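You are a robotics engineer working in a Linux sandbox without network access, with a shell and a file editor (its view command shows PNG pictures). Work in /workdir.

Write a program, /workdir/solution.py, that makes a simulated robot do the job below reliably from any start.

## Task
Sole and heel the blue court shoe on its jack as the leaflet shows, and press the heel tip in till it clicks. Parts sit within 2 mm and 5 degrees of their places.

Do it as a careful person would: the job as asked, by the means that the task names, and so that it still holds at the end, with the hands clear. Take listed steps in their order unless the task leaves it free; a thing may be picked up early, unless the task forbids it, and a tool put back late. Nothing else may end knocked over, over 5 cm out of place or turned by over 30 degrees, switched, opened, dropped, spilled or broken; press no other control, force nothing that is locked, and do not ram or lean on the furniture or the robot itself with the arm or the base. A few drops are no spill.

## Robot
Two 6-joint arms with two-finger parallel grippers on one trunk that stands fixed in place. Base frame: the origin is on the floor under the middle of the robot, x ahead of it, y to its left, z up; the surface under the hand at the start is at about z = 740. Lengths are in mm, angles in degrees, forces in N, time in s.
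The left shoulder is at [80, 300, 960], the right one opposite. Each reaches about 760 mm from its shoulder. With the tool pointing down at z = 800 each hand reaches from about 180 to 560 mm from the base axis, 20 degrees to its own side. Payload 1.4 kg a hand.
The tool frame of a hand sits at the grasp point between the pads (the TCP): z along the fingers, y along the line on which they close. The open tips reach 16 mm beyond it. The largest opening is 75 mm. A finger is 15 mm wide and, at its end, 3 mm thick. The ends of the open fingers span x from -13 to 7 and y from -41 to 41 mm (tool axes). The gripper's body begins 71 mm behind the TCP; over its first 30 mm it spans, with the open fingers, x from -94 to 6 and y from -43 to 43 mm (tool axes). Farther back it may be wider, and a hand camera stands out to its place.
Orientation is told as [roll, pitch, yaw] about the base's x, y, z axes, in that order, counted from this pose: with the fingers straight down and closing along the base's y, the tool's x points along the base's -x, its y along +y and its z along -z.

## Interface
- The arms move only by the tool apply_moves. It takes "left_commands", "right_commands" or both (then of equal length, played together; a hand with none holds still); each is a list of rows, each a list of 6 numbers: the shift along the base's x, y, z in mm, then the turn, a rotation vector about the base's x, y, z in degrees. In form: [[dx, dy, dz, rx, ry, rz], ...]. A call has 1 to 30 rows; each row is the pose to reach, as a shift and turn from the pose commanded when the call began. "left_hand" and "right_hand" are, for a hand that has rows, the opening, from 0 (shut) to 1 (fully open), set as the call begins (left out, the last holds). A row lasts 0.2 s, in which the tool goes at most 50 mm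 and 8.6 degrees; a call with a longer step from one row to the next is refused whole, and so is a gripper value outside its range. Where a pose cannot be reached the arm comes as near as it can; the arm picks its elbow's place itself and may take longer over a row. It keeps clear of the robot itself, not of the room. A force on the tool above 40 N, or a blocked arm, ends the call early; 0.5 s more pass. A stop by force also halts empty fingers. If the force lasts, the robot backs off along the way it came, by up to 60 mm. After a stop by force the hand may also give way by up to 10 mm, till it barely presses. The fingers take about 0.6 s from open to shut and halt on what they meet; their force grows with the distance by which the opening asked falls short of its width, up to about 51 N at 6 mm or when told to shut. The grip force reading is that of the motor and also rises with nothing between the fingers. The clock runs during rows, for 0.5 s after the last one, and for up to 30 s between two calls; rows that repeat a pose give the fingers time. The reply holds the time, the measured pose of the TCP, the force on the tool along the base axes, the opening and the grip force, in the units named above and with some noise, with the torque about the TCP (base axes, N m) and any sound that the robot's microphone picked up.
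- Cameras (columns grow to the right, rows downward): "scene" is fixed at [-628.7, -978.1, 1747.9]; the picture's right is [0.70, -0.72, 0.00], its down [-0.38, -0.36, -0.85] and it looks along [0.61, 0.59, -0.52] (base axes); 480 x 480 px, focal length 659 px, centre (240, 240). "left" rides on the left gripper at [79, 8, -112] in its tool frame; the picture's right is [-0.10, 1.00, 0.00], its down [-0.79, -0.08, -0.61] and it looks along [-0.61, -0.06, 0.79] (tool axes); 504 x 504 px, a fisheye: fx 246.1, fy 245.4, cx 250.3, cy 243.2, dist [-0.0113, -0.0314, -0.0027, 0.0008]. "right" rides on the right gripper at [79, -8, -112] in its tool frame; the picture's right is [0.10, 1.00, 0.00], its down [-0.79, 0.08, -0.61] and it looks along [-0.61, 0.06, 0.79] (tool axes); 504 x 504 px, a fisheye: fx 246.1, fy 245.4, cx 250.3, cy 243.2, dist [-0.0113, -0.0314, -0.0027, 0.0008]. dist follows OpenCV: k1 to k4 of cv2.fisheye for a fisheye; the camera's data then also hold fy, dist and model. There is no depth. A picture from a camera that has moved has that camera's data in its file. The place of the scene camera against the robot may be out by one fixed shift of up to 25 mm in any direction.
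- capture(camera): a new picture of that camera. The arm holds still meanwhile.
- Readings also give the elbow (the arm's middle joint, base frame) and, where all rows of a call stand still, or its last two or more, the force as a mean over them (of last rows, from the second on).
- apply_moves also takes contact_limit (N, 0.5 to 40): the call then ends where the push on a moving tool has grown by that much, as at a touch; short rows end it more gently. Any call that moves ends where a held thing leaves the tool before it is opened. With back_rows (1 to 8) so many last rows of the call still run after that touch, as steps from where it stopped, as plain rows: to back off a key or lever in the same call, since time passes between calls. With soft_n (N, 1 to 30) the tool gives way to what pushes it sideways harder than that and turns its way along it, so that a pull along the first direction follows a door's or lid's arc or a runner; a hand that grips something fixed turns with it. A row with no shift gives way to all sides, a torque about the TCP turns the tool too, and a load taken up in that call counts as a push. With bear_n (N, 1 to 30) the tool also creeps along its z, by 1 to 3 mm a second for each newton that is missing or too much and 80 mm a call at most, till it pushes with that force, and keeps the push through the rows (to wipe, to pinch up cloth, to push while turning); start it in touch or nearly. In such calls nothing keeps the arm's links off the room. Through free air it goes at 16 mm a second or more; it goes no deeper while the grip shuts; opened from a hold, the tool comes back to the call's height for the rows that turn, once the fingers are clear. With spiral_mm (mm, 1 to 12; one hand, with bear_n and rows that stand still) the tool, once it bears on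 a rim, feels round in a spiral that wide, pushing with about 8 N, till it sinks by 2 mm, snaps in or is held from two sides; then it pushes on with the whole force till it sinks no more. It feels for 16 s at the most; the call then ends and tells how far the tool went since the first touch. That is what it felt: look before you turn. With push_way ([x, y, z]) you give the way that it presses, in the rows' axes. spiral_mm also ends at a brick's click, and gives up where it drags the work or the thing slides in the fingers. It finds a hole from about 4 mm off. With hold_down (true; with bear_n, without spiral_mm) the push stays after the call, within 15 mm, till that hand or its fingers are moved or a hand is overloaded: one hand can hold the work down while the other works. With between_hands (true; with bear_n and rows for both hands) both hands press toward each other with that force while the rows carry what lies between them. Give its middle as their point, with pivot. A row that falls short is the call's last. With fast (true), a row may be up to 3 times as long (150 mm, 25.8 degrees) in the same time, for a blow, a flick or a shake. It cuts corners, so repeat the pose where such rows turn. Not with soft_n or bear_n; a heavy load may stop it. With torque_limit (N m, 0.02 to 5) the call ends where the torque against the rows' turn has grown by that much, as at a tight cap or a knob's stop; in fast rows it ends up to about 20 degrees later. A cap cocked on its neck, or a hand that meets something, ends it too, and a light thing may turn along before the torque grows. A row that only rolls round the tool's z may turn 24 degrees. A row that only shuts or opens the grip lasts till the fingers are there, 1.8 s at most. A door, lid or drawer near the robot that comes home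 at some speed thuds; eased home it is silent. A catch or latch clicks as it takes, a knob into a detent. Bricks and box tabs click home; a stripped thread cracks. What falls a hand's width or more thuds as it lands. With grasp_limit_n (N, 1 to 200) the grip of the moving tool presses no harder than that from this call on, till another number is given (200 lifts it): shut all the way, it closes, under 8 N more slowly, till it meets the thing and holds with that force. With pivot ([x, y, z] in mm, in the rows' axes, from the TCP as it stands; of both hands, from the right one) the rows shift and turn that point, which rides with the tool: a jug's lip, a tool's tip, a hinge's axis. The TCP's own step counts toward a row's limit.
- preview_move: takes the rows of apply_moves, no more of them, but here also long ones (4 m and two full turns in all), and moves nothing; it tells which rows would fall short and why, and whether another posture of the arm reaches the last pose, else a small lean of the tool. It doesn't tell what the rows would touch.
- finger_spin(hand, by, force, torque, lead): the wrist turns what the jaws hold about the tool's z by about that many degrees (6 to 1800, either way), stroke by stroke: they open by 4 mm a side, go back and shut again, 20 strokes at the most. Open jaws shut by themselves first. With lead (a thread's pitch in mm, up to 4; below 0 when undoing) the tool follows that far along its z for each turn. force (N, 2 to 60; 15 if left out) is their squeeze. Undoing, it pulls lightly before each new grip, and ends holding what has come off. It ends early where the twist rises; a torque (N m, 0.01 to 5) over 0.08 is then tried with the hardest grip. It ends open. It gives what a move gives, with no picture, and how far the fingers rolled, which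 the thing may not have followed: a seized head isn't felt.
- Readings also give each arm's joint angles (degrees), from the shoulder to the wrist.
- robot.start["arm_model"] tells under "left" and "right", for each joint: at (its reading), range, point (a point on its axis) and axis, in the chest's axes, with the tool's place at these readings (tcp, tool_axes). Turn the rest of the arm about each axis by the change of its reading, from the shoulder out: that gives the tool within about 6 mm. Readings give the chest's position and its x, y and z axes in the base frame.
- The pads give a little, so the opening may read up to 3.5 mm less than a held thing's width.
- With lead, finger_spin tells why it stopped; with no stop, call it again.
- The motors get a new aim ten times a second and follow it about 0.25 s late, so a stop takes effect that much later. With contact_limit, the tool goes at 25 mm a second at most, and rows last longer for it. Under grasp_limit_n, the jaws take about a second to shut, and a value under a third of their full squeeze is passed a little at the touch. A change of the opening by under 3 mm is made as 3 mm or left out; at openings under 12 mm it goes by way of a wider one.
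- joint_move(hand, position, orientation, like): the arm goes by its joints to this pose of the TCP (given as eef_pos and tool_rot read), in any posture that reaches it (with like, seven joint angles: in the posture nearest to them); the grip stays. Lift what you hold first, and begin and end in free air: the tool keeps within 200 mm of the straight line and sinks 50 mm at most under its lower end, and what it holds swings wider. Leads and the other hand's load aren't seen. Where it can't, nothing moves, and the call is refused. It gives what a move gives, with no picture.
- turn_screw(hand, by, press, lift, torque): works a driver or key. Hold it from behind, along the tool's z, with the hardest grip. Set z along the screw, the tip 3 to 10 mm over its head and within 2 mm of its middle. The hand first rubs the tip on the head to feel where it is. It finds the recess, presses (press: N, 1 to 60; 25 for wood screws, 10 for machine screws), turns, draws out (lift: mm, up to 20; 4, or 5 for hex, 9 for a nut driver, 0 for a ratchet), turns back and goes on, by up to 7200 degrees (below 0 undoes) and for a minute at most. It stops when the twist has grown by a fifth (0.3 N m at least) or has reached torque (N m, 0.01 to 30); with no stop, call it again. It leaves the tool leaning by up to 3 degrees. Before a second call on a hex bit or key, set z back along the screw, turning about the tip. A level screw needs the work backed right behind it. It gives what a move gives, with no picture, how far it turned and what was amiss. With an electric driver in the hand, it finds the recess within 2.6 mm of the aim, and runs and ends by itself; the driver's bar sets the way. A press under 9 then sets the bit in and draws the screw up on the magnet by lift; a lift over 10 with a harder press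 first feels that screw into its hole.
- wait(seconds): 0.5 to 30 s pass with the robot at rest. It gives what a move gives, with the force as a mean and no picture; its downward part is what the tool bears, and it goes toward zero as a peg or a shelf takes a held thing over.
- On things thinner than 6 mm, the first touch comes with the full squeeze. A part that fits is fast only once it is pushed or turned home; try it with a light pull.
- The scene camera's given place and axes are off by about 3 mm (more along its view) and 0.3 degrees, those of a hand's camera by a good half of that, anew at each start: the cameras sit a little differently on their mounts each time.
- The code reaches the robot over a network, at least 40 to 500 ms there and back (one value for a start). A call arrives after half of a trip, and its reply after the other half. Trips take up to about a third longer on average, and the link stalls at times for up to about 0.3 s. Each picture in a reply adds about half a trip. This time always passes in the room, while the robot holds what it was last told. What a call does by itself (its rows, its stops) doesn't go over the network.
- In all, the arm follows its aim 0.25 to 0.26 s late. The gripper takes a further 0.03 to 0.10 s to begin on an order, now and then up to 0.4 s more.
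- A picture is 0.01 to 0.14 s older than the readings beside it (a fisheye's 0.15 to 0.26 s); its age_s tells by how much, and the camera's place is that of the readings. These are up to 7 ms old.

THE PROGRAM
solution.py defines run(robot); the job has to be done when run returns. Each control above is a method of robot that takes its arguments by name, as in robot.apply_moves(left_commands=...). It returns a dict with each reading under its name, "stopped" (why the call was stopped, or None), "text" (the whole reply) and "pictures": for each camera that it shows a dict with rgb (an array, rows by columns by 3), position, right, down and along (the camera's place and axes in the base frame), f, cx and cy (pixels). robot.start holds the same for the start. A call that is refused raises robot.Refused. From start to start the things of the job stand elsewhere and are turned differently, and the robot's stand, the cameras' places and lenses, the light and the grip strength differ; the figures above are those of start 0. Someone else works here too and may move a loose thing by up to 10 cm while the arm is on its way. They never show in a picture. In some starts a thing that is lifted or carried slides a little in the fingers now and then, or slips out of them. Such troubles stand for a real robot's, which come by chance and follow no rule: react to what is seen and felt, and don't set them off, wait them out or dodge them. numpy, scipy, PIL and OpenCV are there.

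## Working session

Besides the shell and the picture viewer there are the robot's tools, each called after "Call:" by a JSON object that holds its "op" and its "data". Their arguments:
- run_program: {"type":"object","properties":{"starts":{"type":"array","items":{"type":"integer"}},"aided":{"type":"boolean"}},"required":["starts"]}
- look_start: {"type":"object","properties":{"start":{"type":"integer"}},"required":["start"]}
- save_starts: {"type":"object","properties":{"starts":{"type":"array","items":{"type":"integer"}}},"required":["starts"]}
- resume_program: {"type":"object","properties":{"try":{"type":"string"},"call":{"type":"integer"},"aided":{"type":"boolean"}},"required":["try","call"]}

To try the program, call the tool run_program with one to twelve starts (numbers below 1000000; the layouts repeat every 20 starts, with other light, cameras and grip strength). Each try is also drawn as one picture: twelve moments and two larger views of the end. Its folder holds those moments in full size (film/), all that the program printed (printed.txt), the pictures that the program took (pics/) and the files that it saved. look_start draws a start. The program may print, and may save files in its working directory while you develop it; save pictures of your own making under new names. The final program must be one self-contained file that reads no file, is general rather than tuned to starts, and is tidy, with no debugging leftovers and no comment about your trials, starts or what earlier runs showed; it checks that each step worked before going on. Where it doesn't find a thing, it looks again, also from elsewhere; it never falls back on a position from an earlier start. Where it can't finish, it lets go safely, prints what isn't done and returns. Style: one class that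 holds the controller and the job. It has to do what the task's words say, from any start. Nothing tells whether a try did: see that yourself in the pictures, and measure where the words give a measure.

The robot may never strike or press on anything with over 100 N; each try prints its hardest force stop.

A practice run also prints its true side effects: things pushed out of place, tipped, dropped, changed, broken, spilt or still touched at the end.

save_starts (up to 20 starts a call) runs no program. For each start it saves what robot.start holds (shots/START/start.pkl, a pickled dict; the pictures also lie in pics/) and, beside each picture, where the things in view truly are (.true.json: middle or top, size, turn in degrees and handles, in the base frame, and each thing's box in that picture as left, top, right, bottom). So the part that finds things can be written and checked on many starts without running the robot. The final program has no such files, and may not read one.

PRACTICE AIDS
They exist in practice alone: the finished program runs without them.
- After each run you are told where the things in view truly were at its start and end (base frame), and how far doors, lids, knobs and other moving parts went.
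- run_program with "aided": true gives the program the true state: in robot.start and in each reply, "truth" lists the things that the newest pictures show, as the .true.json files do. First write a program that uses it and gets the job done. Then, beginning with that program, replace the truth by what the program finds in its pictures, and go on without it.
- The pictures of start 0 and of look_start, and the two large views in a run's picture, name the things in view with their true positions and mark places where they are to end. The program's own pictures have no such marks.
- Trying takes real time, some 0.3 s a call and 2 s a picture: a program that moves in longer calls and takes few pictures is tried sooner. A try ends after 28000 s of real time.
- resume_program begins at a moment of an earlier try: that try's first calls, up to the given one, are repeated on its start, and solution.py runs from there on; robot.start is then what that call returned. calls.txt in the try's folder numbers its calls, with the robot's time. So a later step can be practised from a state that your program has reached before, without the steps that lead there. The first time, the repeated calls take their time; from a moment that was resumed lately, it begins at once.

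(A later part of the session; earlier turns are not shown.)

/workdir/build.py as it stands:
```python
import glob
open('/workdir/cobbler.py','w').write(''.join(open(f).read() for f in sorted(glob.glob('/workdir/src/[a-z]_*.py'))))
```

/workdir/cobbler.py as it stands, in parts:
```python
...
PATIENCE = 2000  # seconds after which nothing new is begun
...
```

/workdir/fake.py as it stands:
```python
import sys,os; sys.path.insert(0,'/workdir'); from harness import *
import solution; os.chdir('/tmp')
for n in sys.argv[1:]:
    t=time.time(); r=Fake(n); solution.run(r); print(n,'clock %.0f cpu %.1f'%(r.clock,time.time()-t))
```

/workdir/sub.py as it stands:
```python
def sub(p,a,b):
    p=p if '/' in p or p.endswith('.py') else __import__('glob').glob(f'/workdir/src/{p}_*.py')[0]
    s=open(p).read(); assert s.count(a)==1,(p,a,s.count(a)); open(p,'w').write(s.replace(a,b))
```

```bash
cd /workdir; cat src/e_b_motion.py src/e_c_find.py src/e_d_plan.py
```

```text
    # ------------------------------------------------------------ keeping clear

    def obstacles(self):
        return {**self.fixtures, **{name: T for name, T in self.poses.items() if name not in self.holder_of}}

    def distance(self, points, names):
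        return np.min([box_distance(name, T, points) for name, T in self.obstacles().items() if name in names], 0)

    def riding(self, hand):
        """Balls that ride on the tool: gripper, camera, fingers and what is held."""
        held = [carry(self.poses[name], MESH[name].points[::12]) for name, holder in self.holder_of.items() if holder == hand]
        points = np.vstack([finger_points(self.opening[hand])] + held)
        return np.vstack([hand_balls(hand), np.c_[points, np.zeros(len(points))]])

    def arm(self, hand, T=None):
        """The balls that fill an arm as it stands, or as it would stand at a tool pose."""
        return arm_balls(hand, arm_joints(hand, self.pose(hand) if T is None else T), self.riding(hand))

    def free_space(self, centres, radii):
        """The least distance between an arm's balls and the things."""
        return (self.distance(centres, BOXES) - radii).min(-1)

    def clearance(self, hand, q):
        """The least distance between the arm and anything else, for each row of true joint angles."""
        balls = arm_balls(hand, q, self.riding(hand))
        return np.minimum(self.free_space(*balls), arm_gap(balls, self.arm(OTHER[hand])) - 8)

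    def room(self, hand, q):
        """Degrees left to the nearest joint limit, for true joint angles."""
        return np.minimum(joint_room(q) + 1, joint_room(q + self.q[hand] - self.true_joints(hand)))

    def route(self, hand, goal):
        """Corners of a path in true joint angles that keeps clear of everything, or None."""
        ends = np.array([self.true_joints(hand), goal])
        tight = self.clearance(hand, ends) - 3

        def free(a, b):
            path = np.linspace(a, b, 22)
            need = (tight + 35 * np.linalg.norm(path[..., None, :] - ends, axis=-1)).min(-1)
            return (self.clearance(hand, path) > np.minimum(need, 22)).all(0)

        def length(*corners):
            return sum(np.linalg.norm(b - a, axis=-1) for a, b in zip(corners, corners[1:]))

        if free(*ends):
            return [goal]
        lifted = arm_joints(hand, frame(np.outer([40, 80, 130], Z))[:, None] @ arm_chain(hand, ends)[0]).reshape(-1, 6)
        for scatter in (.15, .3, .45, .6):
            via = ends[0] + (goal - ends[0]) * self.random.uniform(0, 1, (300, 1))
            via = np.r_[lifted, via + scatter * (self.random.normal(size=(300, 6)) * [.6, 1, 1, 1, 1, 1] - [0, 1, 0, 0, 0, 0])]
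            via = via[(self.room(hand, via) > 2) & (self.clearance(hand, via) > 25)]
            via = via[np.argsort(length(ends[0], via, goal))[:45]]
            if len(via):
                first, last = (free(end + 0 * via, via) for end in ends)
                if (first & last).any():
                    return [via[first & last][0], goal]
                for a, b in sorted(product(via[first], via[last]), key=lambda ab: length(ends[0], *ab, goal))[:40]:
                    if free(a, b):
                        return [a, b, goal]
        return None

    # ------------------------------------------------------------ moving

    def readings_for(self, hand, T):
        """The joint readings at which the tool truly has this pose."""
        error, _, base = self.errors(hand, arm_joints(hand, T))
        return arm_joints(hand, inverse(base) @ T) - error

    def send(self, hand, aims, opening=None):
        """Command the arm through these joint angles, with more rows where a step is too long. Tells whether all ran."""
        corners, aims = [self.aim[hand]] + list(np.clip(aims, JOINT_LOW - JOINT_SPARE, JOINT_HIGH + JOINT_SPARE)), []
        for a, b in zip(corners, corners[1:]):
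            T = arm_chain(hand, np.linspace(a, b, 9))[0]
            steps = max(np.linalg.norm(np.diff(T[:, :3, 3], axis=0), axis=1).max() / 40,
                        np.linalg.norm(rotation_vector(T[1:] @ inverse(T[:-1])), axis=1).max() / 7.5)
            aims += list(np.linspace(a, b, int(8 * steps) + 2)[1:])
        fingers = {} if opening is None else {hand + '_hand': float(np.clip(opening / 75, 0, 1))}
        for i in range(0, len(aims), 30):
            before, T = arm_chain(hand, self.aim[hand])[0], arm_chain(hand, np.array(aims[i:i + 30]))[0]
            rows = np.c_[T[:, :3, 3] - before[:3, 3], rotation_vector(T @ inverse(before))].tolist()
            reply = self.robot.apply_moves(**{hand + '_commands': rows}, **fingers)
            self.aim[hand] = aims[i:i + 30][-1]
            self.note(reply)
            halted = reply['stopped'] or 'out of reach' in reply['text']
            if halted:
                self.aim[hand], self.trust[hand] = self.q[hand], 0
                self.adrift.add(hand)
                break
        self.check_grip()
        return not halted

    def anchor(self, hand):
        """After a stop the commanded pose is not known exactly; make it the one that is read."""
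        position, orientation, like = (self.reply[hand + key] for key in ('_eef_pos', '_tool_rot', '_joint angles'))
        with suppress(self.robot.Refused):
            reply = self.robot.joint_move(hand=hand, position=position, orientation=orientation, like=like)
            self.aim[hand] = self.q[hand]
            self.adrift.discard(hand)
            self.note(reply)

    def check_grip(self):
        for name, hand in list(self.holder_of.items()):
            if self.opening[hand] < self.width - 7:
                self.hand_over(name, None)
                raise RuntimeError('the %s has left the fingers' % name)

    def set_fingers(self, hand, opening):
        self.send(hand, [self.aim[hand]] * 2, opening)

    def try_travel(self, hand, goal, opening=None):
        """Go to a tool pose by a free way. Tells whether there was one."""
        if hand in self.adrift:
            self.anchor(hand)
        corners = self.route(hand, arm_joints(hand, goal))
        if corners is None:
            return False
        self.bias[hand], self.trust[hand] = np.zeros(6), 0
        ran = self.send(hand, np.repeat([self.readings_for(hand, arm_chain(hand, q)[0]) for q in corners], 2, 0), opening)
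        if not ran or np.linalg.norm(self.pose(hand)[:3, 3] - goal[:3, 3]) > 28:
            self.adrift.add(hand)
            raise RuntimeError('the %s arm was stopped on its way' % hand)
        return True

    def travel(self, hand, goal, opening=None):
        if not self.try_travel(hand, goal, opening):
            raise RuntimeError('the %s hand finds no free way' % hand)

    def park(self, hand):
        goal = frame([330, 400 * SIDE[hand], 970]) @ turn(Y, -20) @ DOWN
        if np.linalg.norm(self.pose(hand)[:3, 3] - goal[:3, 3]) > 30:
            self.try_travel(hand, goal, None if hand in self.holder_of.values() else 75)

    def slide(self, hand, goal, step=6):
        """Go straight to a nearby pose, with each joint's aim ahead of it by what its friction takes."""
        start = self.pose(hand)
        twist = twist_of(inverse(start) @ goal)
        shares = np.linspace(0, 1, int(np.linalg.norm(twist[:3]) / step) + 2)[1:-1]
        path = [self.readings_for(hand, T) for T in [start @ screw(twist * share) for share in shares] + [goal]]
        lead = DRAG * np.clip((path[-1] - self.q[hand]) / (.15 * DEG), -1, 1) + self.bias[hand] * (goal[2, 3] < start[2, 3])
        self.send(hand, [q + lead for q in path + path[-1:]])

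    def back_off(self, hand, way):
        self.slide(hand, frame(way) @ self.pose(hand), 8)

    def glide(self, hand, goal, way=Z):
        """Hop back and come in on a pose so that every joint arrives moving, and learn by how much it misses."""
        q, top = (self.readings_for(hand, frame(way * lift) @ goal) for lift in (0, 8))
        side = np.where(np.abs(top - q) > .25 * DEG, np.sign(top - q), -1)
        top = q + side * np.maximum(np.abs(top - q), .25 * DEG)
        aims = [top + side * FRICTION * 1.2] * 2 + [q + (top - q) * share - side * DRAG for share in (.8, .6, .4, .2, 0, 0, 0)]
        if not self.send(hand, np.array(aims) + self.bias[hand]):
            raise RuntimeError('the %s hand does not get there' % hand)
        self.trust[hand] += 1
        self.bias[hand] = np.clip(self.bias[hand] + (q - self.q[hand]) / min(self.trust[hand] + .5, 3.5), -2 * DEG, 2 * DEG)

    def settle(self, hand, goal, miss, way=Z):
        """Glide to the pose that goal() gives till miss() is under 1, asking a little less each time."""
        for k in range(10):
            self.glide(hand, goal(), way)
            if miss() < 1 + .06 * k:
                break

    # ------------------------------------------------------------ looking

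    def look(self, hand, loose=None):
        """Take a picture and update all that is near. Tells whether the loose thing, which may have moved, was seen."""
        view, seen = prepare(self.robot.capture(camera=hand)['pictures'][hand]), False
        self.stage(view, hand)
        for name in sorted(self.poses, key=lambda name: (name == loose, name != 'shoe', -len(MESH[name].points))):
            if name == loose or np.linalg.norm(self.middle(name) - view.pose[:3, 3]) < 320:
                self.loosen(name, .03, .02)
                seen = self.observe(view, hand, name, name == loose).good and name == loose
        self.views = self.views[-5:] + [view]
        return seen

    def inspect(self, name):
        """Look at a part with the cameras that are near it; one of them has to see it."""
        near = [hand for hand in SIDE if np.linalg.norm(self.pose(hand)[:3, 3] - self.middle(name)) < 230]
        if not any([self.look(hand, name) for hand in near]):
            raise RuntimeError('the %s is not seen where it was' % name)
        if name == 'tip' and not self.clicked:
            self.check_pin(self.views[-len(near):])

    def check_pin(self, views):
        """The tip looks much the same from both sides; turn its estimate over if the pin plainly shows on the other."""
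        over = frame(core_of('tip')) @ turn(X, 180) @ frame(-core_of('tip'))
        here, there = (np.nan_to_num([pin_ridge(view, self.pose('tip') @ T) for view in views]).max() for T in (np.eye(4), over))
        if there > .45 and here < .15:
            self.poses['tip'] = self.poses['tip'] @ over
            raise RuntimeError('the tip is the other way up')

    def viewpoints(self, hand, target, way, distance, count=1):
        """Tool poses from which the hand's camera sees the target along about this way, the best first."""
        n, draw = 10000, self.random.uniform
        T = turn(Z, draw(-120, 120, n)) @ turn(Y, draw(-70, 35, n)) @ turn(X, draw(-35, 35, n)) @ DOWN
        up, aside, far = draw(-.05, .6, n), draw(-.4, .4, n), distance * draw(.8, 1.9, n)
        ray = (T[:, :3, :3] @ unit(np.c_[-np.tan(up), aside, np.ones(n)])[..., None])[..., 0]
        T[:, :3, 3] = target - ray * far[:, None] - carry(T, CAMERA[hand][:3, 3])
        q = arm_joints(hand, T)
        cost = ((np.arccos(np.clip(ray @ unit(np.asarray(way, float)), -1, 1)) / (14 * DEG)) ** 2 + (5 * np.log(far / distance)) ** 2
                + ((up - .22) / .3) ** 2 + (aside / .3) ** 2 + np.abs(q - self.q[hand]).sum(1) * .5)
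        order, good = np.argsort(cost), []
        order = order[self.room(hand, q[order]) > 3]
        for batch in np.array_split(order, len(order) // 150 + 1):
            sight = target - ray[batch, None] * np.linspace(40, far[batch] - 20, 8).T[..., None]
            free = (ball_distance(sight, *self.arm(OTHER[hand])) > 5) & (self.distance(sight, ('shoe', 'leaflet')) > 2)
            good += list(T[batch[free.all(1) & (self.clearance(hand, q[batch]) > 24)]]) if len(batch) else []
            if len(good) >= count:
                break
        return good[:count]

    def view(self, hand, target, way, distance):
        """Look at a point from about this way. Tells whether the hand could get there."""
        reached = any(self.try_travel(hand, T, 75) for T in self.viewpoints(hand, np.asarray(target, float), way, distance, 3))
        if reached:
            self.look(hand)
        return reached

    def information(self, hand, T, name):
        """What a picture from this tool pose would tell about a thing's twist."""
        self.stage(self.lens, hand, T)
        edge = outline(self.lens, name, MESH[name], self.pose(name))
        A = (edge.normals[:, None] @ edge.slope)[:, 0]
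        return A.T @ (A * edge.weight[:, None])

    def watch(self, name, base, sweep):
        """Bring the free hand's camera to where it best sees a held part meet its base, clear of the other's sweep."""
        holder = self.holder_of[name]
        hand, things = OTHER[holder], (name, base)
        known = [self.information(holder, self.pose(holder), thing) + np.linalg.inv(doubt_about(thing, np.eye(4), 1, 1))
                 for thing in things]
        poses = [T for ahead, down in ((0, .4), (.5, .5), (0, 1), (.7, 1.2), (-.4, .7), (1, .3))
                 for T in self.viewpoints(hand, self.middle(name), [ahead, -SIDE[hand], -down], 130 + size_of(name) / 4, 2)
                 if all(arm_gap(self.arm(hand, T), self.arm(holder, pose)) > 28 for pose in sweep)]
        slopes = np.vstack([np.c_[np.eye(3), -skew(p)] for p in guide_points(name)])
        poses.sort(key=lambda T: sum(np.trace(slopes @ np.linalg.solve(before + self.information(hand, T, thing), slopes.T))
                                     for before, thing in zip(known, things)))
        return any(self.try_travel(hand, T, 75) for T in poses[:4])

    # ------------------------------------------------------------ finding things

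    def find_shoe(self):
        target = middle = np.array([450, 20, 865.])
        for hand, way in [('left', (.25, -.15, -1)), ('right', (.25, .15, -1)), ('left', (.5, -.5, -1)), ('right', (.5, .5, -1))] * 2:
            fit = self.view(hand, target, way, 290) and self.detect(self.views[-1:], 'shoe', middle, (190, 230), True)
            if fit and fit.score > .5:
                target = carry(fit.pose, MESH['shoe'].middle)
                fit = search(self.views[-1], 'shoe', fit.pose, doubt_about('shoe', fit.pose, 2, 2), self.random)
                if fit.quality > .7 and fit.points > 190:
                    break
            self.park(hand)
        else:
            raise RuntimeError('the shoe is not to be seen')
        level = frame([*fit.pose[:2, 3], SEAT_HEIGHT]) @ turn(Z, heading(fit.pose))
        self.put('shoe', level, doubt_about('shoe', level, [30, 30, .01], [.01, .01, 5]))
        self.trust_fit(self.views[-1], hand, 'shoe', fit, doubt_about('shoe', np.eye(4), .5, .3))
        del self.fixtures['anything']
        floor = TABLE - SEAT_HEIGHT
        for name, T in (('bench', frame([-90, 0, floor])), ('leaflet', frame([31, 0, floor]) @ turn(Y, 31)),
                        ('rest', frame([-90, 190, -35])), ('board', frame([-90, -170, -60]))):
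            self.fixtures[name] = self.pose('shoe') @ T
        return hand

    def accept(self, name, fit):
        self.put(name, fit.pose, fit.doubt + doubt_about(name, fit.pose, 1, .7))

    def rest_level(self, name):
        """Where a thing is seen to lie level at the height of a known support, take that as exact."""
        T, middle = self.pose(name), MESH[name].middle
        for height in SUPPORTS[name]:
            if tilt(T) < 4 and abs(carry(T, middle)[2] - middle[2] - height) < 3:
                level = turn(Z, heading(T))
                level[:3, 3] = [*(carry(T, middle) - carry(level, middle))[:2], height]
                self.expect(name, level, [99, 99, .4], [.2, .2, 99])
                if height == SUPPORTS[name][0]:
                    self.homes.setdefault(name, self.pose(name))
                return

    def survey_side(self, hand):
        """Find the things on one side of the shoe."""
        s, homes = SIDE[hand], {name: home for name, home in HOMES.items() if home[0][1] * SIDE[hand] > 0}
        middle, self.views = np.mean([home[0] for home in homes.values()], 0), []
        for shift, way in (((0, 0, 0), (.2, 0, -1)), ((-40, 0, 0), (.5, .4 * s, -1)), ((30, 0, 0), (.4, -.5 * s, -1)),
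                           ((-30, 30 * s, 0), (0, -.2 * s, -1))):
            self.view(hand, carry(self.pose('shoe'), middle + shift), way, 210)
            for name, (place, reach, square) in homes.items():
                if name not in self.poses and len(self.views) > (0 if square else 2):
                    fit = self.detect(self.views, name, carry(self.pose('shoe'), place), reach, square)
                    if fit and fit.score > .58:
                        self.accept(name, fit)
        for name in homes:
            if name in self.poses:
                self.rest_level(name)

    def survey(self):
        """Find the shoe and the parts; seeing them from several sides also calibrates both arms."""
        for hand in SIDE:
            self.observe_fingers(prepare(self.robot.start['pictures'][hand]), hand)
        first = self.find_shoe()
        for hand in (first, OTHER[first]):
            for way, distance in (((.2, -.3 * SIDE[hand], -1), 250), ((.3, -SIDE[hand], -1), 200), ((1, -.2 * SIDE[hand], -1), 210)):
                self.view(hand, carry(self.pose('shoe'), [MESH['shoe'].middle[0], 0, 20]), way, distance)
            self.survey_side(hand)
            self.park(hand)
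        self.place_stands()

    def place_stands(self):
        for stand, offsets in STANDS.items():
            places = [np.r_[carry(T, MESH[name].middle + offsets[name])[:2], heading(T)] for name, T in self.homes.items() if name in offsets]
            x, y, angle = np.median(places, 0) if places else (*self.fixtures[stand][:2, 3], 0)
            self.fixtures[stand] = frame([x, y, TABLE + 8]) @ turn(Z, angle)

    def look_round(self, place, ways, distance, obstacle, pose):
        """Take pictures of a place with the nearer hand, keeping clear of what may stand there."""
        hand = 'left' if place[1] > .7 * self.pose('shoe')[1, 3] else 'right'
        self.fixtures[obstacle] = pose
        try:
            self.park(OTHER[hand])
            return hand if sum(self.view(hand, place, way * np.array([1, SIDE[hand], 1]), distance) for way in ways) else None
        finally:
            del self.fixtures[obstacle]

    def recognise(self, name, guess, views):
        """The fit of a part near this guess, tried again while it is doubtful; None if it stays poor."""
        spot = carry(guess, MESH[name].middle)
        for _ in range(4):
            fit = self.identify(name, [(spot, views)], hints=[guess])
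            guess = fit.pose
            if not .33 < fit.score < .6:
                break
        return fit if fit.score > .5 else None

    def confirm(self, name, guess):
        """Look closely from several sides where a part is thought to be. Tells whether it is there."""
        middle = carry(guess, MESH[name].middle)
        hand = self.look_round(middle, ((.1, 0, -1), (0, -.9, -1), (.9, 0, -1)), 110 + size_of(name) / 2.2, name, guess)
        fit = hand and self.recognise(name, guess, self.views[::-1][:4])
        if not fit:
            return False
        self.accept(name, fit)
        self.look(hand, name)
        self.rest_level(name)
        return True

    def find(self, name):
        """Look for a part where it last was, then round there, then all over the bench. Tells whether it was found."""
        shoe, guess, self.views = self.pose('shoe'), self.poses.pop(name, None), []
        last = carry(shoe, HOMES[name][0]) if guess is None else carry(guess, MESH[name].middle)
        if guess is not None and self.distance(carry(guess, MESH[name].points), BOXES).min() < 12 and self.confirm(name, guess):
            return True
        tiles = carry(shoe, list(product((-170, -20), (-330, -190, -60, 60, 190, 330), (0,))))
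        places = [np.r_[p[:2], TABLE + 13] for p in sorted([last, *tiles], key=lambda p: np.linalg.norm((p - last)[:2]))]
        for ways in (((.2, 0, -1), (.5, .5, -1), (.3, -.5, -1)), ((-.2, .2, -1), (.9, 0, -1), (0, -.9, -1))):
            blanks = []
            for place in places:
                self.views = []
                self.look_round(place, ways, 220, 'anything', frame([shoe[0, 3] - 90, shoe[1, 3], TABLE + 30]))
                for views in [self.views] * 2 * bool(self.views):
                    fit = self.detect(views, name, place, (125, 125), blanks=blanks)
                    if not fit or fit.score < .4:
                        break
                    if self.confirm(name, fit.pose):
                        return True
                    blanks.append(carry(fit.pose, MESH[name].middle))
        return False

    def find_in_hand(self, name):
        """See afresh how a part sits in the fingers."""
        hand, self.views = self.holder_of[name], []
        for way in ((.2, SIDE[hand], -.3), (.7, SIDE[hand], -1)):
            self.view(OTHER[hand], self.middle(name), way, 130 + size_of(name) / 3)
        self.look(hand)
        fit = self.recognise(name, self.pose(name), self.views)
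        if fit:
            self.accept(name, fit)
            self.hand_over(name, hand)
        self.inspect(name)

    # ------------------------------------------------------------ choosing hands and grips

    def finger_gaps(self, name, pose, grips):
        """For grips on a part at this pose, how far the open fingers stay from the floors and from other things."""
        points, others = carry(pose @ grips.poses, finger_points(grips.widths + 11)), set(BOXES) - {name, *FLOORS}
        floor, middle = self.distance(points, FLOORS).min(-1), MESH[name].middle
        if np.linalg.norm(carry(pose, middle) - carry(self.pose('shoe'), middle)) < 15:
            floor, others = np.minimum(floor, np.ptp(FACES[name]) - GRIPS[name][0]), others - {'shoe', *self.done}
        return floor, self.distance(points, others).min(-1)

    def repeats(self, hand, T):
        """How often the hand has already tried about each of these tool poses with the part at hand."""
        return sum(((np.linalg.norm(T[:, :3, 3] - old[:3, 3], axis=1) < 20) & ((T * old)[:, :3, :3].sum((1, 2)) > 2.95)
                    for tried, old in self.attempts if tried == hand), np.zeros(len(T)))

    def grip_costs(self, hand, name, grips, pose, lift, slack=0):
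        """What it costs to hold a part by each grip at this pose and above it; infinite where the hand cannot."""
        T = pose @ grips.poses
        q = arm_joints(hand, np.array([T, frame(lift * rise(T)) @ T]))
        room, repeats, costs = self.room(hand, q).min(0), self.repeats(hand, T), np.full(len(T), np.inf)
        i = np.flatnonzero((room > 2.5 - slack) & (rise(T)[:, 2] > .6) & (T[:, 2, 2] < 0) & (repeats < 4))
        if len(i):
            body = self.free_space(*arm_balls(hand, q[:, i], hand_balls(hand))).min(0)
            floor, other = self.finger_gaps(name, pose, Record(poses=grips.poses[i], widths=grips.widths[i]))
            wants = (2 - room[i] / 6, 2 - body / 9, 2 - other / 2, np.minimum(2, 1 - floor / 2), 2 - q[0, i, 2] / .55, 4 * T[i, 2, 1])
            possible = (body > 5 - slack) & (other > .5 - slack) & (floor > 2 - GRIPS[name][0] - slack)
            costs[i] = np.where(possible, sum(np.maximum(0, want) ** 2 for want in wants[:-1]) + wants[-1] ** 2, np.inf)
        return costs + 4 * repeats ** 2

    def stops(self, name):
        """Places to put a part down for a new grip: the thing that it then sits on (None: a stand), its pose there, a cost."""
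        spins, points = turn(Z, np.arange(0, 360, 30)), MESH[name].points
        if name == 'tip':
            stops = [('holder', spin, 12) for spin in spins if 'holder' in self.poses]
            stances, cost = turn(Y, STANCES[name][1]) @ spins[::3], 30
        else:
            stops = [(None, self.homes[name], 12)] if name in self.homes else []
            stances, cost = [] if name in BENT else [np.eye(4)], 12
        for spot, spin, stance in product(BOARD_SPOTS, spins, stances):
            lying = frame([*-carry(stance, core_of(name))[:2], -carry(stance, points)[:, 2].min()]) @ stance
            T = self.fixtures['board'] @ frame(spot) @ spin @ lying
            if self.distance(carry(T, points[::5]) + 5 * Z, set(BOXES) - {name}).min() > 4:
                stops.append((None, T, cost))
        return stops

    def targets(self, name):
        """Where a part can be brought, each with the cost of going on from there: first its place, then the stops."""
        grips = HOLDS[name]
        place = Record(base='shoe', seat=np.eye(4), pose=self.pose('shoe'), lift=GUIDES[name][1][0] + 15, cost=0)
        final = {hand: grips.costs + self.grip_costs(hand, name, grips, place.pose, place.lift) for hand in SIDE}
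        targets = [place]
        for base, seat, cost in self.stops(name):
            pose = self.pose(base) @ seat if base else seat
            cost += 6 * self.detours.count(base) ** 2
            cost += min((final[hand] + self.grip_costs(hand, name, grips, pose, 45)).min() for hand in SIDE)
            targets += [Record(base=base, seat=seat, pose=pose, lift=40, cost=cost)] if np.isfinite(cost) else []
        return targets

    def onward(self, hand, name, grips, targets, slack=0):
        """The cost of getting a part to the shoe, for each target and each grip."""
        return np.array([target.cost + self.grip_costs(hand, name, grips, target.pose, target.lift, slack) for target in targets])

    def meeting(self, name, giver, grip, width, onward):
        """How the other hand can best take over a part that is held so: the cost, the part's pose and the new grip."""
        taker, grips, draw, n = OTHER[giver], HOLDS[name], self.random.uniform, 5000
        theirs = inverse(grip) @ grips.poses @ frame(np.outer([0, -12, -25], Z))[:, None]
        apart = np.minimum(finger_distance(carry(theirs, finger_points(grips.widths + 5, 9)), width + 5),
                           finger_distance(carry(inverse(theirs), finger_points(width + 5, 9)), grips.widths[:, None] + 5)).min((0, 2))
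        costs = np.where(apart > 4, 15 + onward + grips.costs + np.maximum(0, 2 - apart / 5) ** 2, np.inf)
        chosen = np.argsort(costs)[:16]
        over = self.pose('shoe')[:3, 3] * [1, .3, 0]
        T = (frame(over + draw([-190, -150, 830], [-40, 150, 1040], (n, 3))) @ turn(Z, draw(-180, 180, n))
             @ turn(Y, draw(-130, 60, n)) @ turn(X, draw(-12, 12, n)) @ DOWN)
        backs = frame(np.outer([0, -50], Z))
        room = self.room(taker, arm_joints(taker, T[:, None] @ backs)).min(1)
        good = np.flatnonzero(room > 5)
        good = good[self.free_space(*self.arm(taker, T[good])) > 25]
        poses = T[good, None] @ inverse(grips.poses[chosen])
        room = np.minimum(room[good, None], self.room(giver, arm_joints(giver, (poses @ grip)[..., None, :, :] @ backs)).min(-1))
        total = np.where(room > 5, costs[chosen] + np.maximum(0, 2.5 - room / 10) ** 2 + (T[good, None, 2, 3] - 830) / 100, np.inf)
        for i, j in np.transpose(np.unravel_index(np.argsort(total, None)[:200], total.shape)):
            if np.isfinite(total[i, j]):
                tools = {taker: T[good[i]], giver: poses[i, j] @ grip}
                bodies = {hand: arm_balls(hand, arm_joints(hand, tools[hand]), hand_balls(hand)) for hand in SIDE}
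                if (min(arm_gap(self.arm(hand, tools[hand]), bodies[OTHER[hand]]) for hand in SIDE) > 20
                        and self.free_space(*self.arm(giver, tools[giver] @ backs)).min() > 25):
                    return total[i, j], poses[i, j], chosen[j]
        return np.inf, None, None

    def choose_pick(self, name):
        """The hand and the number of the grip with which a lying part gets to the shoe most easily."""
        grips, targets = HOLDS[name], self.targets(name)
        now = {hand: grips.costs + self.grip_costs(hand, name, grips, self.pose(name), 45) for hand in SIDE}
        later = {hand: self.onward(hand, name, grips, targets).min(0) for hand in SIDE}
        options = [((now[hand] + later[hand]).min(), hand, (now[hand] + later[hand]).argmin()) for hand in SIDE]
        if min(options)[0] > 40:
            for hand in SIDE:
                order = np.argsort(now[hand])[:np.isfinite(now[hand]).sum()]
                for k in [order[n * (n + 1) // 2] for n in range(11) if n * (n + 1) // 2 < len(order)]:
                    cost = self.meeting(name, hand, grips.poses[k], grips.widths[k], later[OTHER[hand]])[0]
                    options.append((now[hand][k] + min(cost, 150), hand, k))
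        cost, hand, k = min(options)
        if np.isinf(cost):
            raise RuntimeError('no hand can take the %s' % name)
        return hand, k
```

```bash
cd /workdir; python3 - <<'E'
from sub import sub
sub('e_e',"while mishaps < 14 and (self.reply['clock'] < PATIENCE or sure):","while mishaps < 14 and self.reply['clock'] < PATIENCE + GRACE * sure:")
sub('e_a',"PATIENCE = 2000  # seconds after which nothing new is begun","PATIENCE, GRACE = 2000, 600  # seconds till no mishap is made good any more, and how much longer smooth work goes on")
E
python3 build.py; cp cobbler.py solution.py; timeout 400 python3 fake.py 3 2>&1 | tail -15; diff /tmp/solution_022.py solution.py
```

```text
Stopping: the shoe is not to be seen.
Not done: shank, cork, sole, tread, heel, plate, tip.
3 clock 61 cpu 28.8
831c831
< PATIENCE = 2000  # seconds after which nothing new is begun
---
> PATIENCE, GRACE = 2000, 600  # seconds till no mishap is made good any more, and how much longer smooth work goes on
1739,1740c1739,1740
<             if self.clicked or not self.send(hand, [q + give * force] * 3):
<                 break
---
>             if not self.clicked:
>                 self.send(hand, [q + give * force] * 3)
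1772,1775c1772,1773
<         sure, self.attempts, self.detours = name in self.homes and name != 'tip', [], []
<         for _ in range(20):
<             if self.reply['clock'] > PATIENCE:
<                 break
---
>         sure, mishaps, self.attempts, self.detours = name in self.homes and name != 'tip', 0, [], []
>         while mishaps < 14 and self.reply['clock'] < PATIENCE + GRACE * sure:
1791c1789
<                 sure = False
---
>                 sure, mishaps = False, mishaps + 1
```

```bash
cd /workdir; cat fake.py | head -80
```

```text
import sys,os; sys.path.insert(0,'/workdir'); from harness import *
import solution; os.chdir('/tmp')
for n in sys.argv[1:]:
    t=time.time(); r=Fake(n); solution.run(r); print(n,'clock %.0f cpu %.1f'%(r.clock,time.time()-t))
```

```bash
cd /workdir; grep -n "class Fake" -A45 harness.py | head -90
```

```text
28:class Fake:
29-    """ideal kinematic robot that checks rows"""
30-    class Refused(Exception): pass
31-    def __init__(s,n):
32-        import cobbler as c; s.c=c; s.start=pickle.load(open(f'/workdir/shots/{n}/start.pkl','rb')); s.o=dict(s.start); s.clock=0
33-        s.T={h:c.arm_chain(h,c.read_joints(h,s.start))[0] for h in c.SIDE}
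34-        import json; s.truth=[t for k in ('scene','left','right') for t in json.load(open(f'/workdir/shots/{n}/pics/000_{k}.true.json'))['things']]; s.start['truth']=s.truth
35-    def apply_moves(s,**k):
36-        c=s.c; s.o=dict(s.o,pictures={})
37-        for h in c.SIDE:
38-            if h+'_commands' not in k: continue
39-            r=np.array(k[h+'_commands']); assert 1<=len(r)<=30; s.clock+=.2*len(r)+.7
40-            T=c.frame(s.T[h][:3,3]+r[:,:3],c.Rotation.from_rotvec(r[:,3:],degrees=True).as_matrix()@s.T[h][:3,:3]); A=np.r_[[s.T[h]],T]
41-            assert np.linalg.norm(np.diff(A[:,:3,3],axis=0),axis=1).max()<50 and np.linalg.norm(c.rotation_vector(A[1:]@c.inverse(A[:-1])),axis=1).max()<8.6
42-            s.T[h]=T[-1]; q=c.arm_joints(h,T); assert c.joint_room(q).min()>-2,q/c.DEG; g=-c.SIDE[h]
43-            s.o[h+'_eef_pos']=T[-1,:3,3]; s.o[h+'_joint angles']=np.insert(q[-1]/c.DEG*[g,1,1,1,g,g]+[0,0,0,0,90,0],2,0)
44-            if h+'_hand' in k: s.o[h+'_opening']=75*k[h+'_hand']
45-        s.o['clock']=s.clock; return s.o
46-    def joint_move(s,**k): return s.o
47-    def wait(s,seconds): s.clock+=seconds; return s.o
48-    def capture(s,camera): s.clock+=1; return {'pictures':{camera:s.start['pictures'][camera]},'truth':s.truth}
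```

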